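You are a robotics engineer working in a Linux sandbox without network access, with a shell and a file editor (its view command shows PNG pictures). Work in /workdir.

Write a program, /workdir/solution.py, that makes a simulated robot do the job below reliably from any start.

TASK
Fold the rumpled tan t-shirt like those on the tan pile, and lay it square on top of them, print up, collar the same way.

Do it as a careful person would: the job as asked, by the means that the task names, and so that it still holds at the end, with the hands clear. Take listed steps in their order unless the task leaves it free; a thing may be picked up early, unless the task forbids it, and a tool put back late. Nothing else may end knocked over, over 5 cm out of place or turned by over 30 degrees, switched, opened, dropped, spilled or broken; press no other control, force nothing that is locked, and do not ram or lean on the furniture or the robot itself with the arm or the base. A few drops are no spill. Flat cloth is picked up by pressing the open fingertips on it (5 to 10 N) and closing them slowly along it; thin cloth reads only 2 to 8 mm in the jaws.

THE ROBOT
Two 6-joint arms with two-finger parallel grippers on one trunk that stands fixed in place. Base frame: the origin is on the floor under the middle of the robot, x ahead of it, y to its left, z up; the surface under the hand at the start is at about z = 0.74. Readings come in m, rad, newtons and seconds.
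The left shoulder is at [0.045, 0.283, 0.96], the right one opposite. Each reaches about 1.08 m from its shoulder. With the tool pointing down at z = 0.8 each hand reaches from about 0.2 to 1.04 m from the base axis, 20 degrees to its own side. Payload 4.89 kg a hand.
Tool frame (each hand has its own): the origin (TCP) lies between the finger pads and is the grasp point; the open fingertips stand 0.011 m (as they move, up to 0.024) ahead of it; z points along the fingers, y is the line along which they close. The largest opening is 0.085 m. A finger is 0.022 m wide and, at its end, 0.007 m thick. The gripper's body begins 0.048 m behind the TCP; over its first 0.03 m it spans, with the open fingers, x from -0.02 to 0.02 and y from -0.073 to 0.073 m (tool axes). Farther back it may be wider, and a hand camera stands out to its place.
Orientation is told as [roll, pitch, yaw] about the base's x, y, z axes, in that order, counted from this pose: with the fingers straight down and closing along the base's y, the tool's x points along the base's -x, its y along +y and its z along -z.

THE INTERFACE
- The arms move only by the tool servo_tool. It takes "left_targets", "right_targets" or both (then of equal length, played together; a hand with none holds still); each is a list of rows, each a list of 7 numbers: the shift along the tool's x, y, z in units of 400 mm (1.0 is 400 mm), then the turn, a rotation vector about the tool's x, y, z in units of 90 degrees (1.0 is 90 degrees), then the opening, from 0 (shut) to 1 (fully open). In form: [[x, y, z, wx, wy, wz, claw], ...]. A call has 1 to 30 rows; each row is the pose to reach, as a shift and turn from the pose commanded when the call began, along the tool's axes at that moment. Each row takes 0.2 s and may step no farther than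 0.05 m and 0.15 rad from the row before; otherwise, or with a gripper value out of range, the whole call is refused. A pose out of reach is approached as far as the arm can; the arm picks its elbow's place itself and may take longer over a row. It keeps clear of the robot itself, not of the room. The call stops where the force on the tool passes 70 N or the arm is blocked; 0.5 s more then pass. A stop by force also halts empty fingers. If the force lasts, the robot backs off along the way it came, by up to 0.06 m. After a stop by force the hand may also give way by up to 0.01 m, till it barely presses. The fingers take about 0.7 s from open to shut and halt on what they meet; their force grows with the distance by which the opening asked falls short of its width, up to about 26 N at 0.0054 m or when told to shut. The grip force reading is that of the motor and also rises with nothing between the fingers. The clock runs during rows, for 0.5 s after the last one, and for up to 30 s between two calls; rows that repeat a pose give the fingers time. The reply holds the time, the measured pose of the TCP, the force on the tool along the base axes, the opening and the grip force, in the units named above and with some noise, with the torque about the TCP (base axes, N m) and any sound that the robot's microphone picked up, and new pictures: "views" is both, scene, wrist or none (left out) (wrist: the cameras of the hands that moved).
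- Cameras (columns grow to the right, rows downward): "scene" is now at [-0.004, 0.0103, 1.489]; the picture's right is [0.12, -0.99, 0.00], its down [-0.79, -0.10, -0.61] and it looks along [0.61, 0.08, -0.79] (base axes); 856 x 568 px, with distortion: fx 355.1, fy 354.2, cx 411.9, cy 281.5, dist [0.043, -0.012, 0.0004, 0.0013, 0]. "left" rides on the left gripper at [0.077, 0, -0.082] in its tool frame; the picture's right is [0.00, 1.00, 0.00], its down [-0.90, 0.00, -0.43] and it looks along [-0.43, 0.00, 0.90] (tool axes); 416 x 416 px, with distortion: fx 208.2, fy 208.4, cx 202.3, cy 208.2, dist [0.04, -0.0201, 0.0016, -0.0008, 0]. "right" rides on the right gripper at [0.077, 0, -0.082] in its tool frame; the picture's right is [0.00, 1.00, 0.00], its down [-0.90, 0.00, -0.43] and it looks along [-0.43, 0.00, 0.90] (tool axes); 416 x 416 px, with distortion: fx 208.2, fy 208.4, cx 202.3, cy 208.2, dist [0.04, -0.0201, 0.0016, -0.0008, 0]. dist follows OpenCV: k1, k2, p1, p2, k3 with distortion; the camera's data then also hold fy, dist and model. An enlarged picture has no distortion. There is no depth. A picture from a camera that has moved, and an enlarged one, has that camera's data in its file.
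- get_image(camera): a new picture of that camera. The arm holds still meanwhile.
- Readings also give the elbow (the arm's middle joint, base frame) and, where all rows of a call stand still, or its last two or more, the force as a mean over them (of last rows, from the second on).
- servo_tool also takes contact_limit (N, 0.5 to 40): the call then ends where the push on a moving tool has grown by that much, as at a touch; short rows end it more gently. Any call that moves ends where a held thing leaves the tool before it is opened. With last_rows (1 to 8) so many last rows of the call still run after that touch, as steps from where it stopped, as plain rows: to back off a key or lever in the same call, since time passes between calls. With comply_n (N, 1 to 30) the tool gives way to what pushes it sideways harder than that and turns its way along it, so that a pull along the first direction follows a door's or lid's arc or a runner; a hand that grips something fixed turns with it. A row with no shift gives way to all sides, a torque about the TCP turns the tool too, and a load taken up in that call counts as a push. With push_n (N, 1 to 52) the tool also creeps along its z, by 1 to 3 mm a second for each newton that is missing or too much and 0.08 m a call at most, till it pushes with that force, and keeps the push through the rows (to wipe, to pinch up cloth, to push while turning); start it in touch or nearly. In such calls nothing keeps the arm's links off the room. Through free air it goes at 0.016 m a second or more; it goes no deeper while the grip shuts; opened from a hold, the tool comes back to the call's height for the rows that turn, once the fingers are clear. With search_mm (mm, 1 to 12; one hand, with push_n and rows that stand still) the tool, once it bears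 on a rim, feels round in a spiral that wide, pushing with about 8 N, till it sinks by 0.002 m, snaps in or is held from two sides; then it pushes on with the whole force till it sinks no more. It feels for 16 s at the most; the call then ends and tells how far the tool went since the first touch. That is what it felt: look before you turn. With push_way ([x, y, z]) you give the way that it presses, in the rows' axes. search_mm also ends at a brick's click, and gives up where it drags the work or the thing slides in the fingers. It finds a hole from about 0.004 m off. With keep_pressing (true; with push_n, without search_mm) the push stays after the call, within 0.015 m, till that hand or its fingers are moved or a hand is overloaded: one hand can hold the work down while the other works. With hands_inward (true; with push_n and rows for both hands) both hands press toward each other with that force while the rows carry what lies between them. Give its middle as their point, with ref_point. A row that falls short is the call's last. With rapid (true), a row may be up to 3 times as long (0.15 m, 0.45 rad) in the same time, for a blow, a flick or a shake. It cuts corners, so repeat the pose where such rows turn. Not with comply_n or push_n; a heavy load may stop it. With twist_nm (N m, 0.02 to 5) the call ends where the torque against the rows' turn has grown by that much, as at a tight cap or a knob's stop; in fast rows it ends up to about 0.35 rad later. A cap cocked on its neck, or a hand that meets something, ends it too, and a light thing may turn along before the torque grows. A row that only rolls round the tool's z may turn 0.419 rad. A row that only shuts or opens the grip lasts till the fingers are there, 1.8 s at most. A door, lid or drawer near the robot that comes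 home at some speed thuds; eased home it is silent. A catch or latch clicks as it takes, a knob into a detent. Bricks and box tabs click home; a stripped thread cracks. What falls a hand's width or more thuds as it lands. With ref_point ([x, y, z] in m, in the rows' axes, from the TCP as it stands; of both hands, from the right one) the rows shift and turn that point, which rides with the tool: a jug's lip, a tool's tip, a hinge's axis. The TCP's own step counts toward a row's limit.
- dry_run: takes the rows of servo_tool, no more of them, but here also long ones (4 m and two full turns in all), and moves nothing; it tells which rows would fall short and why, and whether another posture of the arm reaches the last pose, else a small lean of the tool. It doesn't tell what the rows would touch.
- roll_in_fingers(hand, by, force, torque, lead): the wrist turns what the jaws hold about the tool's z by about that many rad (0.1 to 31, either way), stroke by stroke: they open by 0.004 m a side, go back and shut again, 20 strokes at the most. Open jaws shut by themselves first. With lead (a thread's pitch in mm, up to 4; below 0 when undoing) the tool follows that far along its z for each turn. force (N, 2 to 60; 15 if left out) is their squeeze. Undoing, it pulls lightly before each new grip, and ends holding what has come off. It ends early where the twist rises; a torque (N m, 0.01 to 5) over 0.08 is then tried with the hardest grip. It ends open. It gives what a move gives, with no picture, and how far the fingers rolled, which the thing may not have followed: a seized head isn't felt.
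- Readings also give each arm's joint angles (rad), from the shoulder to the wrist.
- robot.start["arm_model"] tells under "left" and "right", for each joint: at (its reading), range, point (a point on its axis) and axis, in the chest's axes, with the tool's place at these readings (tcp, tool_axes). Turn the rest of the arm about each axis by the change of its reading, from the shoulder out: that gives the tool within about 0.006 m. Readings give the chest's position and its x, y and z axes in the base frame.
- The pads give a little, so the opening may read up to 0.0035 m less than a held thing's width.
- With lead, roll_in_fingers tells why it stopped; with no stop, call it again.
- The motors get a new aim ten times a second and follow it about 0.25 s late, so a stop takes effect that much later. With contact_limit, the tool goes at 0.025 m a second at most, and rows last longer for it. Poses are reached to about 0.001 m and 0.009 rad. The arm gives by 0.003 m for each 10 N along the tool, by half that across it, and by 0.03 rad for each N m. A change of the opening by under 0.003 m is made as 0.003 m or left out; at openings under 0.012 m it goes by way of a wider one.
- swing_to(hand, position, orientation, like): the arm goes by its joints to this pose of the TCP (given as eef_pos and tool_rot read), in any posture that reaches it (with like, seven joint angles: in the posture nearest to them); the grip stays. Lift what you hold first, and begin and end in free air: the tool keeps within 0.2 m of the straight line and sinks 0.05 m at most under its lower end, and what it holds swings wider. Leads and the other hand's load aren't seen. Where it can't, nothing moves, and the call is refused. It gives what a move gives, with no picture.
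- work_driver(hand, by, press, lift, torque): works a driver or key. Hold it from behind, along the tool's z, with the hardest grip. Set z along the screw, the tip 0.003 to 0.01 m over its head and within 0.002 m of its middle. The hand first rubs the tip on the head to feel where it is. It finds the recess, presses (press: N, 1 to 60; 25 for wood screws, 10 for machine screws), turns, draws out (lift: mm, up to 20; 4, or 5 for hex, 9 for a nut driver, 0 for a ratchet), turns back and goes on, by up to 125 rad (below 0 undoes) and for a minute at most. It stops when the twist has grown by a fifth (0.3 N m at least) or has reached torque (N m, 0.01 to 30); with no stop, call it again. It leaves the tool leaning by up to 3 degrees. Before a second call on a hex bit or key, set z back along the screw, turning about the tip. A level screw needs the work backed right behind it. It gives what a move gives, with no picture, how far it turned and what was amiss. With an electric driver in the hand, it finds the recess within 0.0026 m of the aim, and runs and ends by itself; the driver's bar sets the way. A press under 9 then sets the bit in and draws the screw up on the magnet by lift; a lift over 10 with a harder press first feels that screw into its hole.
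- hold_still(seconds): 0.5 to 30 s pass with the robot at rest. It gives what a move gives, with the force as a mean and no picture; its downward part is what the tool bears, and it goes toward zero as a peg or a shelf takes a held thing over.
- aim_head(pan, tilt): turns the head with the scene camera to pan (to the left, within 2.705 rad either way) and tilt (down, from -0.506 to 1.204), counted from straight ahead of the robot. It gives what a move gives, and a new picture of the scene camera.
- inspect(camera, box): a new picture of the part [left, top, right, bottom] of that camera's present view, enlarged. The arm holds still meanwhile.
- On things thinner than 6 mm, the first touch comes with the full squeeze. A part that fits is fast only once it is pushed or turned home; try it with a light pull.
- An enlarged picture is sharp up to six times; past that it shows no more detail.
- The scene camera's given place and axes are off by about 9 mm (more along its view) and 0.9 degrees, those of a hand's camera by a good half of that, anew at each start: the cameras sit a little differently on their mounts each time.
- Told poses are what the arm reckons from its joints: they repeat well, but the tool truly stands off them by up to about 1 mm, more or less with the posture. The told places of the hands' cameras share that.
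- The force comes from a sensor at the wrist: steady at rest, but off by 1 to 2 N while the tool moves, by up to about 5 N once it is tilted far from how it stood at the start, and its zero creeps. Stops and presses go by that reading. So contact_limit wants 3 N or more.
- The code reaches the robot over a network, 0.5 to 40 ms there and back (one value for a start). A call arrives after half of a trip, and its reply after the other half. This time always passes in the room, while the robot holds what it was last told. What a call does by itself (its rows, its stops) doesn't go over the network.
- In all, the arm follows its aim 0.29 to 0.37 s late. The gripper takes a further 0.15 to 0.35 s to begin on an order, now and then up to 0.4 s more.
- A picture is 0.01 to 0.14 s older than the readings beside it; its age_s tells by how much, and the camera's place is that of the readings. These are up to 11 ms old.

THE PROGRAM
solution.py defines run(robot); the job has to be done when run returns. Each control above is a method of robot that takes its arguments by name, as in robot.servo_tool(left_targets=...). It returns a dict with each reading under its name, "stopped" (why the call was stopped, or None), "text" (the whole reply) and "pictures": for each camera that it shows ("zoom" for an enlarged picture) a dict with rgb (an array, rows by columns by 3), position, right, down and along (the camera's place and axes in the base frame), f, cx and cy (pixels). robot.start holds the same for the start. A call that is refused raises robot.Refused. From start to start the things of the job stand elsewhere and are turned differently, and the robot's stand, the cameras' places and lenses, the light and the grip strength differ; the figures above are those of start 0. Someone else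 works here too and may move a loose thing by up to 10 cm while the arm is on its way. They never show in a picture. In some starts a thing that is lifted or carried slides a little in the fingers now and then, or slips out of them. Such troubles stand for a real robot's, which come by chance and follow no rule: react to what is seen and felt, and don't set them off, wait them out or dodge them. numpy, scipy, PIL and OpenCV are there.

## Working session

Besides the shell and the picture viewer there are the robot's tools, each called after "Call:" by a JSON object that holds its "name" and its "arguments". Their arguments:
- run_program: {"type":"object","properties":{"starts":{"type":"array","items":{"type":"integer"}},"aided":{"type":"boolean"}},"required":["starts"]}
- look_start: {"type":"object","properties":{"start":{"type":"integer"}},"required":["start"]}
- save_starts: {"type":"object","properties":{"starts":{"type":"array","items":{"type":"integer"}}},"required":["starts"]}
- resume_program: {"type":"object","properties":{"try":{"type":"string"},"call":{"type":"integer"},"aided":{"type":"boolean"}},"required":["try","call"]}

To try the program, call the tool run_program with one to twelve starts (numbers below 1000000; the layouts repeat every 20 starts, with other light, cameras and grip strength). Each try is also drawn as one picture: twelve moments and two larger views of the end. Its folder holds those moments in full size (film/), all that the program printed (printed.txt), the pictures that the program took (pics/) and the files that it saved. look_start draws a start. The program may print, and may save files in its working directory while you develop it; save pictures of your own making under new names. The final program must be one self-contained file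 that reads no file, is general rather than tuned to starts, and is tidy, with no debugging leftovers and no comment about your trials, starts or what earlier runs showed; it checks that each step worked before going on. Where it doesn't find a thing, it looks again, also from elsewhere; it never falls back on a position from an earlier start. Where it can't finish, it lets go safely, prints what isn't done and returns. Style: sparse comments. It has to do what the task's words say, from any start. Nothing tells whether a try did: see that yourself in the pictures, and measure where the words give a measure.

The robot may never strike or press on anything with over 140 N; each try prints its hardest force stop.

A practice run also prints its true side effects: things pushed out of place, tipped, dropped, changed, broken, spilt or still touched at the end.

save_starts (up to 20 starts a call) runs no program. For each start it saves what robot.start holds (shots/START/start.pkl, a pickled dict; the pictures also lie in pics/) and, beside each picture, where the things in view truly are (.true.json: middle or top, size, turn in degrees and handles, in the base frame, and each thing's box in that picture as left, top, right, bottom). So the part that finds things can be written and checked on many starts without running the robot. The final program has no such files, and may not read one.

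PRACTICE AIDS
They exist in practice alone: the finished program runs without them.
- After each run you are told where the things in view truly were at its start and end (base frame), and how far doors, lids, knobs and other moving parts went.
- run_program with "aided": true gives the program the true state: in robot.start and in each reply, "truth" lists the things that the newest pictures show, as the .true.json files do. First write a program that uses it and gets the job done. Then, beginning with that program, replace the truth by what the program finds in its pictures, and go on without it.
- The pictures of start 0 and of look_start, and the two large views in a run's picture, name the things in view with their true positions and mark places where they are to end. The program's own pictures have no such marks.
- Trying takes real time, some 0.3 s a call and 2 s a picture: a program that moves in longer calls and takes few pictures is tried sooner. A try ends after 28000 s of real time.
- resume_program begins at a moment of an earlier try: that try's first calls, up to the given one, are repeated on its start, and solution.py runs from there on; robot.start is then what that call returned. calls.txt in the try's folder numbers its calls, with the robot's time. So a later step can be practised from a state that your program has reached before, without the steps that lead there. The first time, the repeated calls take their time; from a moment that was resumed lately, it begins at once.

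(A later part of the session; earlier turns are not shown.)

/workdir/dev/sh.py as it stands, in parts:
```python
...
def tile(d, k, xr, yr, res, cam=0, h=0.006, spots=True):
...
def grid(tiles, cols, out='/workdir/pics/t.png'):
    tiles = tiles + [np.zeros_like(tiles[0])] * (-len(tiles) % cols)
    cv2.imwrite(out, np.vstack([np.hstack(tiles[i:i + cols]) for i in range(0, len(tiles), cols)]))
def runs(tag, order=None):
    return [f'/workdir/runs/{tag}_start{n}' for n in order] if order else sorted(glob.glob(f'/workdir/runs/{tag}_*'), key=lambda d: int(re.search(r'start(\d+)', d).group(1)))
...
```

View /workdir/pics/t.png

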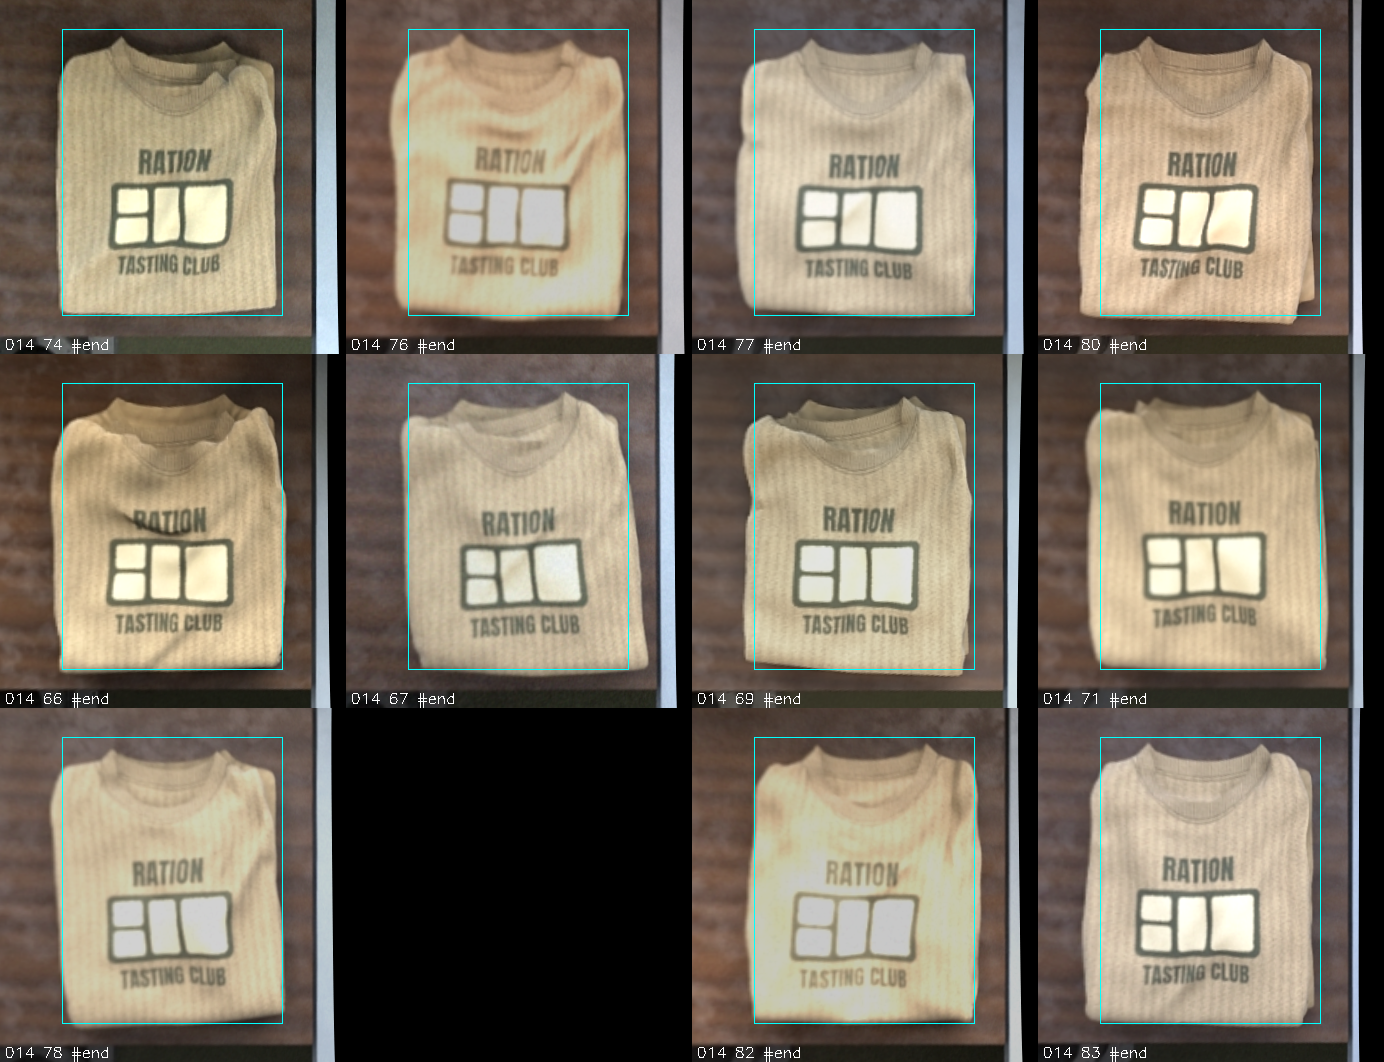

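View /workdir/pics/t2.png

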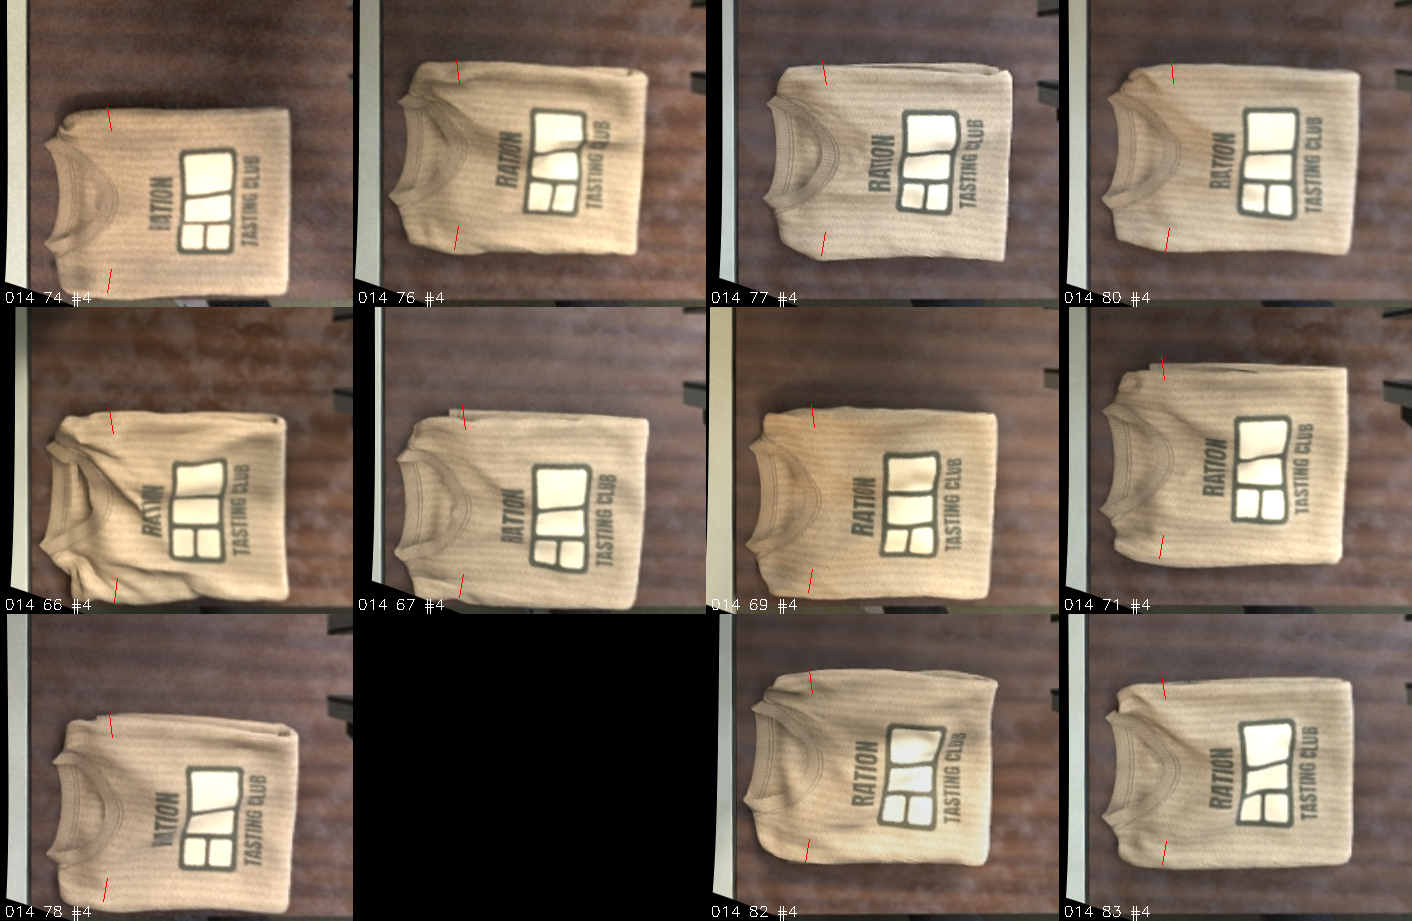

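```bash
cd /workdir; python - <<'F'
exec(open('/workdir/dev/sh.py').read())
T=[]
for d in runs('014',[80,67,77,66]):
    fs=sorted(glob.glob(d+'/pics/*_scene.png'))[-2:]
    T+=[cv2.resize(cv2.imread(f)[120:480,420:800],None,fx=.9,fy=.9) for f in fs]
grid(T,4)
d=runs('014',[81])[0]
grid([tile(d,k,(0.27,1.0),(-0.45,0.45),0.002,cam=0,h=.004) for k in (0,1,2)],3,'/workdir/pics/t2.png')
F
awk '/^SPOTS 4/,/^CHECK/' runs/014_start80/log.txt | cut -c1-230 | sed 's/real=[0-9]* //'; awk '/^SPOTS 1/,/^LOOK 2/' runs/014_start81/log.txt | cut -c1-230 | sed 's/real=[0-9]* //'
```

```text
SPOTS 4 [[0.3805, 0.3182, -0.18], [0.6329, 0.3105, 0.12]]
61 take/hover/travel t=164.4 | l [0.375, 0.313, 0.832] F=[0.0, 0.0, -0.8] o=58.3 g=0.0 | r [0.639, 0.303, 0.829] F=[0.1, 0.8, 0.4] o=58.3 g=0.1 
DRIFT 0.006 0.85 0.85 (80, 80)
63 take/pinch/move t=166.2 | l [0.375, 0.313, 0.773] F=[-0.3, -0.3, -0.5] o=58.3 g=0.4 | r [0.639, 0.302, 0.774] F=[0.1, 0.6, 1.7] o=58.3 g=0.2 
64 pinch/press/stay t=167.4 | l [0.377, 0.314, 0.767] F=[-1.7, -2.3, 6.4] o=58.8 g=1.3 | r [0.638, 0.306, 0.766] F=[0.1, -1.6, 6.5] o=58.8 g=1.0 
65 pinch/press/stay t=168.6 | l [0.376, 0.314, 0.766] F=[-3.5, -3.3, 8.8] o=59.5 g=3.0 | r [0.639, 0.306, 0.766] F=[1.2, -1.8, 9.1] o=59.5 g=1.7 
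66 take/take/pinch t=171.3 | l [0.398, 0.309, 0.77] F=[-1.2, 0.7, 12.9] o=12.7 g=5.3 | r [0.617, 0.302, 0.771] F=[0.2, 0.5, 13.7] o=13.9 g=3.9 
67 pinch/grip/stay t=177.0 | l [0.398, 0.309, 0.771] F=[1.7, -0.5, 11.3] o=7.9 g=26.9 | r [0.617, 0.302, 0.771] F=[-0.4, 1.3, 11.2] o=8.4 g=12.8 
68 take_all_layers/carry/move t=179.6 | l [0.394, 0.148, 0.967] F=[0.1, -0.2, -1.7] o=7.7 g=26.0 | r [0.611, 0.143, 0.966] F=[-0.3, 1.5, -0.3] o=6.7 g=7.7 
NOTE lifted [np.float64(0.0), np.float64(0.0)] []
HELD (np.float64(0.10795021213081774), np.float64(0.10285839961210493)) (np.float64(-0.10084019371778777), np.float64(0.10046567510955648)) size 0.3730000000000006
DRIFT 0.032 0.22 0.22 (80, 80)
70 stack/carry/move t=186.3 | l [0.297, -0.44, 1.113] F=[0.8, -0.8, -1.9] o=7.2 g=24.4 | r [0.293, -0.667, 1.12] F=[-0.5, 0.8, -0.7] o=6.5 g=6.7 
71 stack/carry/move t=190.2 | l [0.585, -0.436, 0.816] F=[-1.4, 0.7, 0.0] o=7.2 g=25.2 | r [0.589, -0.668, 0.818] F=[0.1, 1.0, 2.1] o=6.5 g=6.9 
72 let_go/grip/stay t=191.4 | l [0.585, -0.436, 0.815] F=[-1.3, 0.6, -1.1] o=20.4 g=0.0 | r [0.589, -0.668, 0.817] F=[0.5, 0.9, 1.5] o=20.4 g=0.1 
73 stack/let_go/move t=193.7 | l [0.574, -0.392, 0.899] F=[-0.8, 0.6, -1.5] o=20.4 g=0.0 | r [0.582, -0.707, 0.902] F=[0.9, 1.0, 0.4] o=20.4 g=0.1 
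74 check_pile/views_from/travel t=200.9 | l [0.553, 0.252, 1.099] F=[0.2, 0.4, -0.8] o=20.4 g=0.1 | r [0.553, -0.241, 1.102] F=[-0.2, 0.5, 0.1] o=20.4 g=0.2 
75 check_pile/views_from/travel t=203.3 | l [0.576, 0.217, 1.158] F=[-0.1, -0.4, -0.7] o=20.4 g=0.2 | r [0.576, -0.199, 1.158] F=[-0.8, 0.3, -0.3] o=20.4 g=0.2 
77 measure_pile/views_from/travel t=205.7 | l [0.576, 0.217, 1.158] F=[-0.3, 0.2, -0.6] o=20.4 g=0.0 | r [0.509, -0.534, 1.158] F=[0.3, 0.6, -0.6] o=20.4 g=0.1 
CHECK 0.060000000000000005 0.3054713010787964 0.358871728181839 [-0.004  0.015  0.029  0.01 ] [0.012 0.    0.002 0.014]
SPOTS 1 [[0.4726, 0.2967, 0.6], [0.8002, -0.1955, 0.49]]
21 take/hover/travel t=65.7 | l [0.473, 0.298, 0.833] F=[-0.2, -0.2, 0.4] o=34.8 g=0.0 | r [0.8, -0.195, 0.834] F=[-0.6, 0.5, 0.7] o=35.1 g=0.1 
DRIFT 0.006 0.97 0.97 (80, 80)
23 take/pinch/move t=67.5 | l [0.473, 0.298, 0.767] F=[-0.1, -0.1, 0.6] o=34.8 g=0.0 | r [0.8, -0.195, 0.767] F=[0.2, -0.4, 0.4] o=35.1 g=0.1 
24 pinch/press/stay t=68.8 | l [0.473, 0.298, 0.765] F=[-1.3, 0.5, 10.6] o=34.8 g=1.2 | r [0.801, -0.195, 0.765] F=[-0.2, 0.1, 9.8] o=35.7 g=1.2 
25 pinch/grip/stay t=74.5 | l [0.473, 0.298, 0.766] F=[-1.3, 0.5, 10.7] o=3.5 g=5.7 | r [0.801, -0.195, 0.767] F=[-1.3, 0.1, 8.7] o=4.1 g=31.2 
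26 turn_over/carry/move t=78.6 | l [0.876, 0.274, 1.286] F=[-0.7, -1.1, -2.0] o=2.9 g=2.8 | r [0.876, -0.324, 1.286] F=[-0.8, -1.0, -1.5] o=4.1 g=31.4 
27 turn_over/tauten/stay t=79.8 | l [0.876, 0.275, 1.286] F=[-0.8, -1.1, -1.9] o=2.9 g=3.8 | r [0.876, -0.324, 1.286] F=[-1.3, -0.7, -1.2] o=4.1 g=30.6 
28 tauten/carry/move t=81.1 | l [0.876, 0.285, 1.286] F=[-0.6, -1.8, -1.8] o=2.9 g=3.6 | r [0.876, -0.324, 1.286] F=[-0.9, -0.4, -1.1] o=4.1 g=31.1 
29 tauten/carry/move t=82.4 | l [0.877, 0.295, 1.286] F=[-0.7, -1.5, -2.2] o=2.9 g=3.9 | r [0.876, -0.324, 1.286] F=[-0.9, -0.5, -0.8] o=4.1 g=31.1 
30 tauten/carry/move t=83.6 | l [0.876, 0.305, 1.286] F=[-0.5, -2.1, -1.7] o=2.9 g=4.0 | r [0.876, -0.323, 1.286] F=[-1.1, -0.2, -0.9] o=4.1 g=31.0 
31 tauten/carry/move t=84.9 | l [0.876, 0.315, 1.286] F=[-0.7, -2.4, -2.0] o=2.9 g=3.9 | r [0.876, -0.323, 1.286] F=[-0.7, 0.3, -1.1] o=4.1 g=30.7 
32 tauten/carry/move t=86.2 | l [0.876, 0.324, 1.286] F=[-0.9, -3.3, -1.3] o=2.9 g=3.3 | r [0.876, -0.323, 1.286] F=[-0.9, 0.8, -1.2] o=4.1 g=30.8 
33 turn_over/carry/move t=90.2 | l [0.386, 0.323, 0.778] F=[0.1, -1.6, 0.1] o=2.9 g=2.9 | r [0.386, -0.322, 0.779] F=[1.0, 1.3, 1.6] o=4.1 g=31.1 
34 let_go/grip/stay t=91.7 | l [0.386, 0.323, 0.778] F=[-0.1, 0.1, 0.1] o=19.7 g=0.0 | r [0.386, -0.321, 0.779] F=[0.6, -0.6, 0.9] o=20.0 g=0.1 
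35 turn_over/let_go/move t=94.0 | l [0.361, 0.323, 0.868] F=[-0.2, 0.2, -0.4] o=19.7 g=0.1 | r [0.361, -0.321, 0.868] F=[0.1, -0.2, -0.3] o=20.0 g=0.1 
36 look/views_from/travel t=99.9 | l [0.678, 0.219, 1.156] F=[-0.6, 0.2, 0.2] o=19.7 g=0.0 | r [0.676, -0.199, 1.158] F=[0.5, 0.5, 0.9] o=20.0 g=0.1 
DRIFT 0.036000000000000004 0.68 0.68 (80, 80)
LOOK 2 after call 37 []
```

View /workdir/pics/t.png

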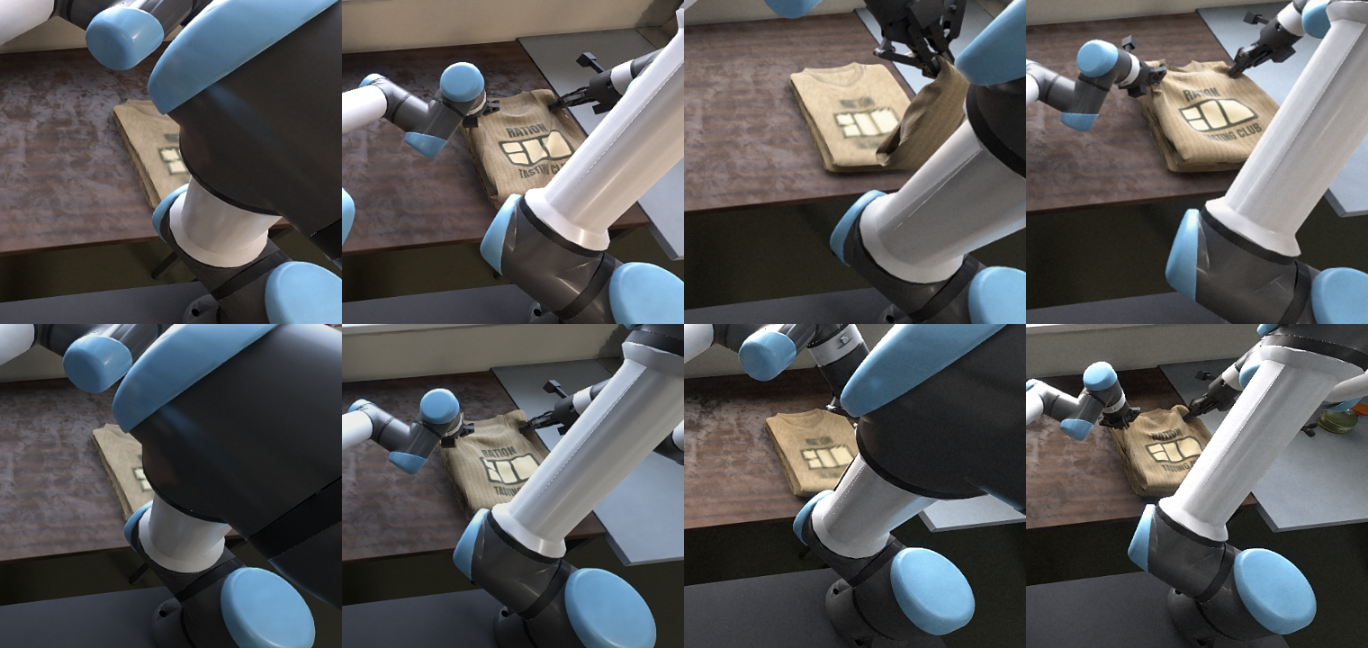

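View /workdir/pics/t2.png

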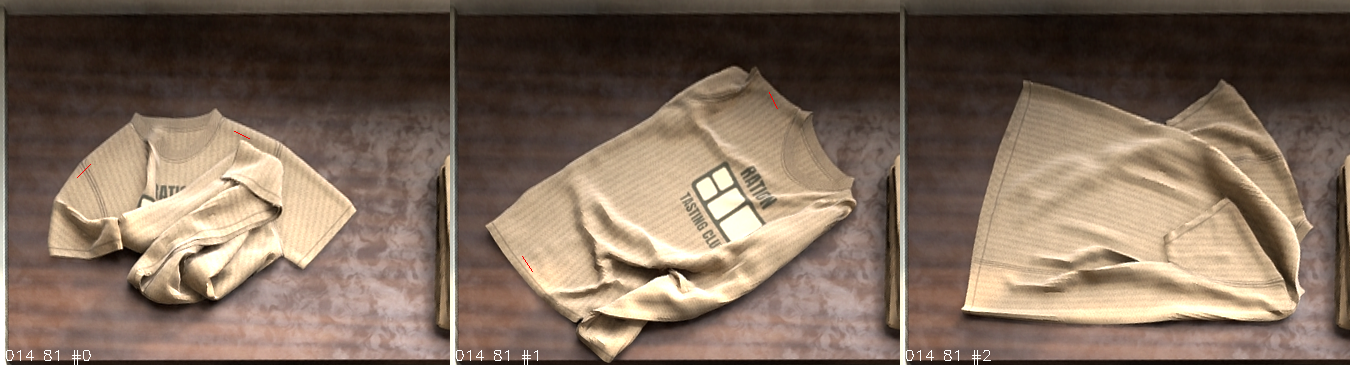

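```bash
cd /workdir; python - <<'F'
exec(open('/workdir/dev/sh.py').read())
T=[]
for d in runs('014',[81,74,76,77,80,66,67,69,71,78,82,83]):
    fs=sorted(glob.glob(d+'/pics/*_scene.png'))
    T+=[cv2.putText(cv2.resize(cv2.imread(fs[4])[20:380,130:630],None,fx=.68,fy=.68),d[-2:],(5,20),0,.6,(0,0,255))]
grid(T,4)
F
```

```text
(no output)
```

View /workdir/pics/t.png

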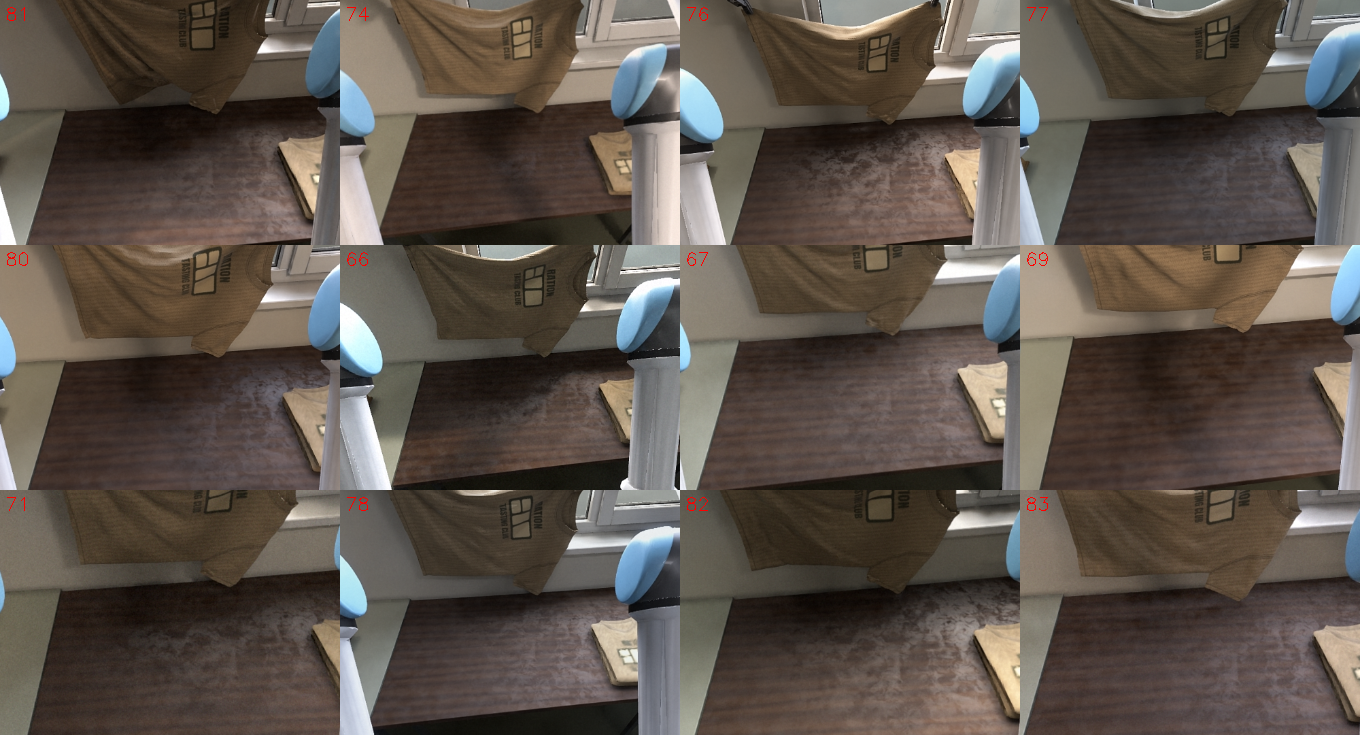

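```bash
cd /workdir; for n in 74 76 77 80 66 67 69 71 78 82 83; do echo "$n $(grep ^PILE runs/014_start$n/log.txt | sed -E 's/(\.[0-9]{3})[0-9]+/\1/g' | cut -c1-50)"; grep stack/carry runs/014_start$n/log.txt | sed -E 's/.*real=[0-9]+ //; s/g=[0-9.]+//g' | cut -c1-170; done; grep -h "tauten/carry" -c runs/014_start*/log.txt | tr '\n' ' '; grep -h PRINT runs/014_start*/log.txt | tr '\n' ' '
```

```text
74 PILE 0.032 0.289 0.360 [ 0.790 -0.505] 0.019 TABLE
| l [0.403, -0.395, 1.111] F=[1.0, -1.1, -0.6] o=6.1  | r [0.398, -0.606, 1.117] F=[0.1, -0.3, 0.0] o=4.9  
| l [0.692, -0.39, 0.816] F=[-1.5, -0.9, 0.7] o=6.1  | r [0.696, -0.608, 0.818] F=[-2.3, -0.8, 1.1] o=4.9  
76 PILE 0.036 0.288 0.355 [ 0.687 -0.555] 0.021 TABLE
| l [0.302, -0.445, 1.121] F=[1.8, 0.6, -0.7] o=6.0  | r [0.293, -0.665, 1.128] F=[0.7, 0.9, -0.2] o=6.0  
| l [0.594, -0.44, 0.82] F=[-0.1, 1.3, 2.0] o=5.7  | r [0.6, -0.666, 0.823] F=[-0.3, -0.3, -0.1] o=6.0  
77 PILE 0.034 0.285 0.355 [ 0.685 -0.555] 0.018 TABLE
| l [0.303, -0.445, 1.117] F=[0.8, -1.8, -0.2] o=6.0  | r [0.295, -0.672, 1.125] F=[0.4, 0.5, -1.1] o=4.8  
| l [0.588, -0.442, 0.818] F=[-1.0, -0.4, 2.1] o=6.0  | r [0.592, -0.674, 0.818] F=[-3.7, 0.0, 0.4] o=4.8  
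80 PILE 0.032 0.285 0.356 [ 0.687 -0.556] 0.017 TABLE
| l [0.297, -0.44, 1.113] F=[0.8, -0.8, -1.9] o=7.2  | r [0.293, -0.667, 1.12] F=[-0.5, 0.8, -0.7] o=6.5  
| l [0.585, -0.436, 0.816] F=[-1.4, 0.7, 0.0] o=7.2  | r [0.589, -0.668, 0.818] F=[0.1, 1.0, 2.1] o=6.5  
66 PILE 0.034 0.290 0.362 [ 0.741 -0.555] 0.031 TABLE
| l [0.354, -0.446, 1.096] F=[0.1, 0.1, -2.3] o=5.9  | r [0.352, -0.672, 1.104] F=[0.5, 0.6, -0.6] o=6.5  
| l [0.626, -0.437, 0.817] F=[-1.5, 0.7, -0.2] o=5.9  | r [0.634, -0.67, 0.821] F=[-0.7, 0.3, 1.3] o=6.5  
67 PILE 0.036 0.285 0.354 [ 0.785 -0.553] 0.035 TABLE
| l [0.396, -0.451, 1.113] F=[1.2, -0.2, 0.7] o=7.0  | r [0.393, -0.678, 1.118] F=[0.6, 0.7, -0.8] o=5.8  
| l [0.679, -0.44, 0.815] F=[-2.2, -0.7, -0.1] o=6.7  | r [0.689, -0.674, 0.822] F=[-0.4, 0.8, 2.0] o=5.8  
69 PILE 0.034 0.285 0.357 [ 0.738 -0.606] 0.017 TABLE
| l [0.348, -0.49, 1.11] F=[-2.0, 1.4, 1.3] o=6.5  | r [0.34, -0.71, 1.121] F=[0.2, 1.1, -1.4] o=4.8  
| l [0.629, -0.485, 0.813] F=[-0.9, -0.5, 9.9] o=6.5  | r [0.635, -0.715, 0.819] F=[0.3, 0.0, 0.5] o=4.8  
71 PILE 0.032 0.290 0.359 [ 0.690 -0.604] 0.034 TABLE
| l [0.305, -0.496, 1.114] F=[-2.6, 0.0, -1.3] o=6.5  | r [0.302, -0.741, 1.114] F=[0.0, 0.1, -0.8] o=3.2  
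| l [0.588, -0.486, 0.815] F=[-1.8, 0.7, 1.5] o=6.5  | r [0.595, -0.738, 0.816] F=[-1.4, 0.5, 1.8] o=3.2  
78 PILE 0.032 0.288 0.358 [ 0.787 -0.507] 0.017 TABLE
| l [0.404, -0.392, 1.114] F=[-0.3, -0.7, 0.6] o=6.8  | r [0.398, -0.61, 1.118] F=[-0.5, 0.6, -0.2] o=6.1  
| l [0.695, -0.389, 0.815] F=[-0.4, 0.3, 2.1] o=6.8  | r [0.701, -0.611, 0.819] F=[-3.5, -0.5, 2.7] o=6.5  
82 PILE 0.034 0.289 0.359 [ 0.690 -0.557] 0.023 TABLE
| l [0.302, -0.441, 1.118] F=[-0.9, -1.1, -1.3] o=6.8  | r [0.297, -0.668, 1.124] F=[-0.2, 1.1, -0.4] o=5.2  
| l [0.589, -0.438, 0.817] F=[-2.7, -2.3, 1.5] o=6.8  | r [0.592, -0.668, 0.817] F=[-1.5, 0.0, 1.7] o=5.2  
83 PILE 0.032 0.285 0.357 [ 0.688 -0.556] 0.017 TABLE
| l [0.299, -0.447, 1.123] F=[0.3, -0.2, -1.4] o=7.3  | r [0.293, -0.67, 1.129] F=[0.3, 0.7, -0.7] o=6.3  
| l [0.594, -0.445, 0.816] F=[-1.8, -1.0, 3.8] o=7.3  | r [0.599, -0.671, 0.818] F=[1.4, 0.3, 1.6] o=6.3  
4 5 6 5 4 4 5 4 5 5 5 5 PRINT 0.008 PRINT 0.199 PRINT 0.003 PRINT 0.182 PRINT 0.007 PRINT 0.19 PRINT 0.003 PRINT 0.162 PRINT 0.0 PRINT 0.187 PRINT 0.002 PRINT 0.192 PRINT 0.006 PRINT 0.197 PRINT 0.003 PRINT 0.213 PRINT 0.008 PRINT 0.202 PRINT 0.005 PRINT 0.007 PRINT 0.16 PRINT 0.004 PRINT 0.169 
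```

```bash
cd /workdir; for d in runs/012_start* runs/014_start*; do echo "${d: -2} $(awk '/^SPOTS 1/,/^LOOK 2/' $d/log.txt | grep -E 'pinch/grip|turn_over/carry' | sed -E 's/.*\| l \[[^,]*, ([^,]*),[^|]*o=([0-9.]+) g=([0-9.]+) \| r \[[^,]*, ([^,]*),.*o=([0-9.]+) g=([0-9.]+).*/[\2 g\3 | \5 g\6 y\1 \4]/' | tr '\n' ' ')"; done
```

```text
60 [3.6 g27.4 | 6.8 g3.7 y0.301 -0.19] [3.6 g26.5 | 3.2 g26.7 y0.277 -0.325] [3.2 g26.9 | 2.9 g26.7 y0.328 -0.322] 
61 [3.2 g40.0 | 5.6 g4.8 y0.313 -0.188] [3.2 g39.4 | 3.2 g39.9 y0.278 -0.319] [2.8 g40.0 | 3.2 g40.1 y0.334 -0.319] 
62 [3.2 g10.0 | 3.2 g30.6 y0.27 -0.19] [2.8 g9.3 | 3.2 g30.6 y0.247 -0.327] [2.8 g8.6 | 3.2 g30.9 y0.284 -0.324] 
63 
64 [2.9 g37.5 | 4.0 g10.7 y0.301 -0.192] [2.9 g38.2 | 4.0 g10.1 y0.276 -0.324] [2.4 g36.8 | 4.0 g10.5 y0.324 -0.323] 
65 [4.8 g6.2 | 4.1 g22.6 y0.243 -0.242] [4.1 g4.2 | 3.7 g22.3 y0.227 -0.374] [4.1 g3.8 | 3.7 g22.7 y0.266 -0.371] 
68 [2.8 g36.5 | 3.2 g37.4 y0.242 -0.187] [2.4 g36.4 | 3.2 g37.1 y0.215 -0.324] [2.4 g36.8 | 3.2 g36.8 y0.24 -0.321] 
70 [4.1 g34.6 | 3.2 g34.5 y0.329 -0.139] [3.5 g35.1 | 3.2 g34.5 y0.295 -0.274] [3.5 g35.5 | 3.2 g34.9 y0.333 -0.272] 
72 [3.6 g27.9 | 3.6 g27.3 y0.393 -0.095] [3.2 g27.5 | 3.6 g27.6 y0.364 -0.227] [3.2 g27.4 | 3.2 g27.5 y0.41 -0.225] 
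73 [3.2 g26.8 | 3.6 g26.9 y0.361 -0.18] 
75 [2.8 g19.9 | 3.9 g19.5 y0.325 -0.194] 
79 [3.2 g37.5 | 3.8 g37.7 y0.266 -0.197] [2.8 g37.7 | 3.5 g37.9 y0.243 -0.328] [2.8 g37.0 | 3.5 g37.9 y0.273 -0.324] 
66 [3.6 g10.6 | 4.3 g10.6 y0.32 -0.19] [3.2 g10.4 | 4.0 g8.6 y0.279 -0.324] [3.2 g10.3 | 4.0 g8.6 y0.314 -0.32] 
67 [5.8 g5.0 | 3.5 g21.6 y0.307 -0.194] [2.6 g21.4 | 3.2 g21.6 y0.272 -0.326] [2.6 g21.5 | 3.2 g21.9 y0.317 -0.323] 
69 [6.7 g2.8 | 4.1 g27.8 y0.246 -0.245] [4.1 g28.0 | 3.6 g27.8 y0.219 -0.373] [3.1 g28.3 | 3.6 g27.9 y0.272 -0.37] 
71 [4.1 g8.4 | 3.5 g12.9 y0.255 -0.246] [3.5 g7.8 | 3.5 g11.9 y0.225 -0.371] [3.5 g6.4 | 3.5 g11.4 y0.268 -0.373] 
74 [4.9 g3.1 | 4.9 g6.5 y0.344 -0.151] [2.3 g33.6 | 4.1 g4.1 y0.324 -0.277] [2.3 g33.6 | 4.1 g4.4 y0.358 -0.275] 
76 [3.9 g10.9 | 3.9 g10.7 y0.299 -0.184] [3.6 g9.7 | 3.6 g9.3 y0.276 -0.323] [3.6 g8.9 | 3.6 g9.4 y0.315 -0.318] 
77 [4.8 g9.9 | 3.2 g40.1 y0.291 -0.19] [4.4 g7.9 | 3.2 g40.7 y0.263 -0.327] [4.0 g7.5 | 3.2 g40.6 y0.312 -0.324] 
78 [3.2 g15.0 | 3.6 g30.3 y0.358 -0.134] [3.2 g14.5 | 3.6 g29.4 y0.331 -0.271] [3.2 g14.0 | 3.2 g29.8 y0.368 -0.268] 
80 [3.1 g28.9 | 3.6 g20.3 y0.283 -0.189] [2.9 g29.7 | 3.6 g19.3 y0.265 -0.322] [2.9 g28.9 | 3.6 g19.0 y0.312 -0.321] 
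81 [3.5 g5.7 | 4.1 g31.2 y0.298 -0.195] [2.9 g2.8 | 4.1 g31.4 y0.274 -0.324] [2.9 g2.9 | 4.1 g31.1 y0.323 -0.322] 
82 [4.8 g5.0 | 4.4 g8.5 y0.31 -0.191] [4.4 g4.4 | 3.6 g6.9 y0.28 -0.322] [4.4 g3.4 | 4.0 g7.5 y0.328 -0.319] 
83 [5.0 g6.3 | 4.0 g23.9 y0.305 -0.195] [4.3 g5.0 | 3.6 g24.5 y0.276 -0.321] [4.3 g4.8 | 3.6 g23.8 y0.323 -0.318] 
```

```bash
cd /workdir; python - <<'F'
exec(open('/workdir/dev/sh.py').read())
R=runs('014',[81,74,76,77,80,66,67,69,71,78,82,83])
grid([tile(d,1,(0.36,0.62),(0.16,0.42),0.0008,cam=1,h=.004) for d in R],4)
F
```

```text
(no output)
```

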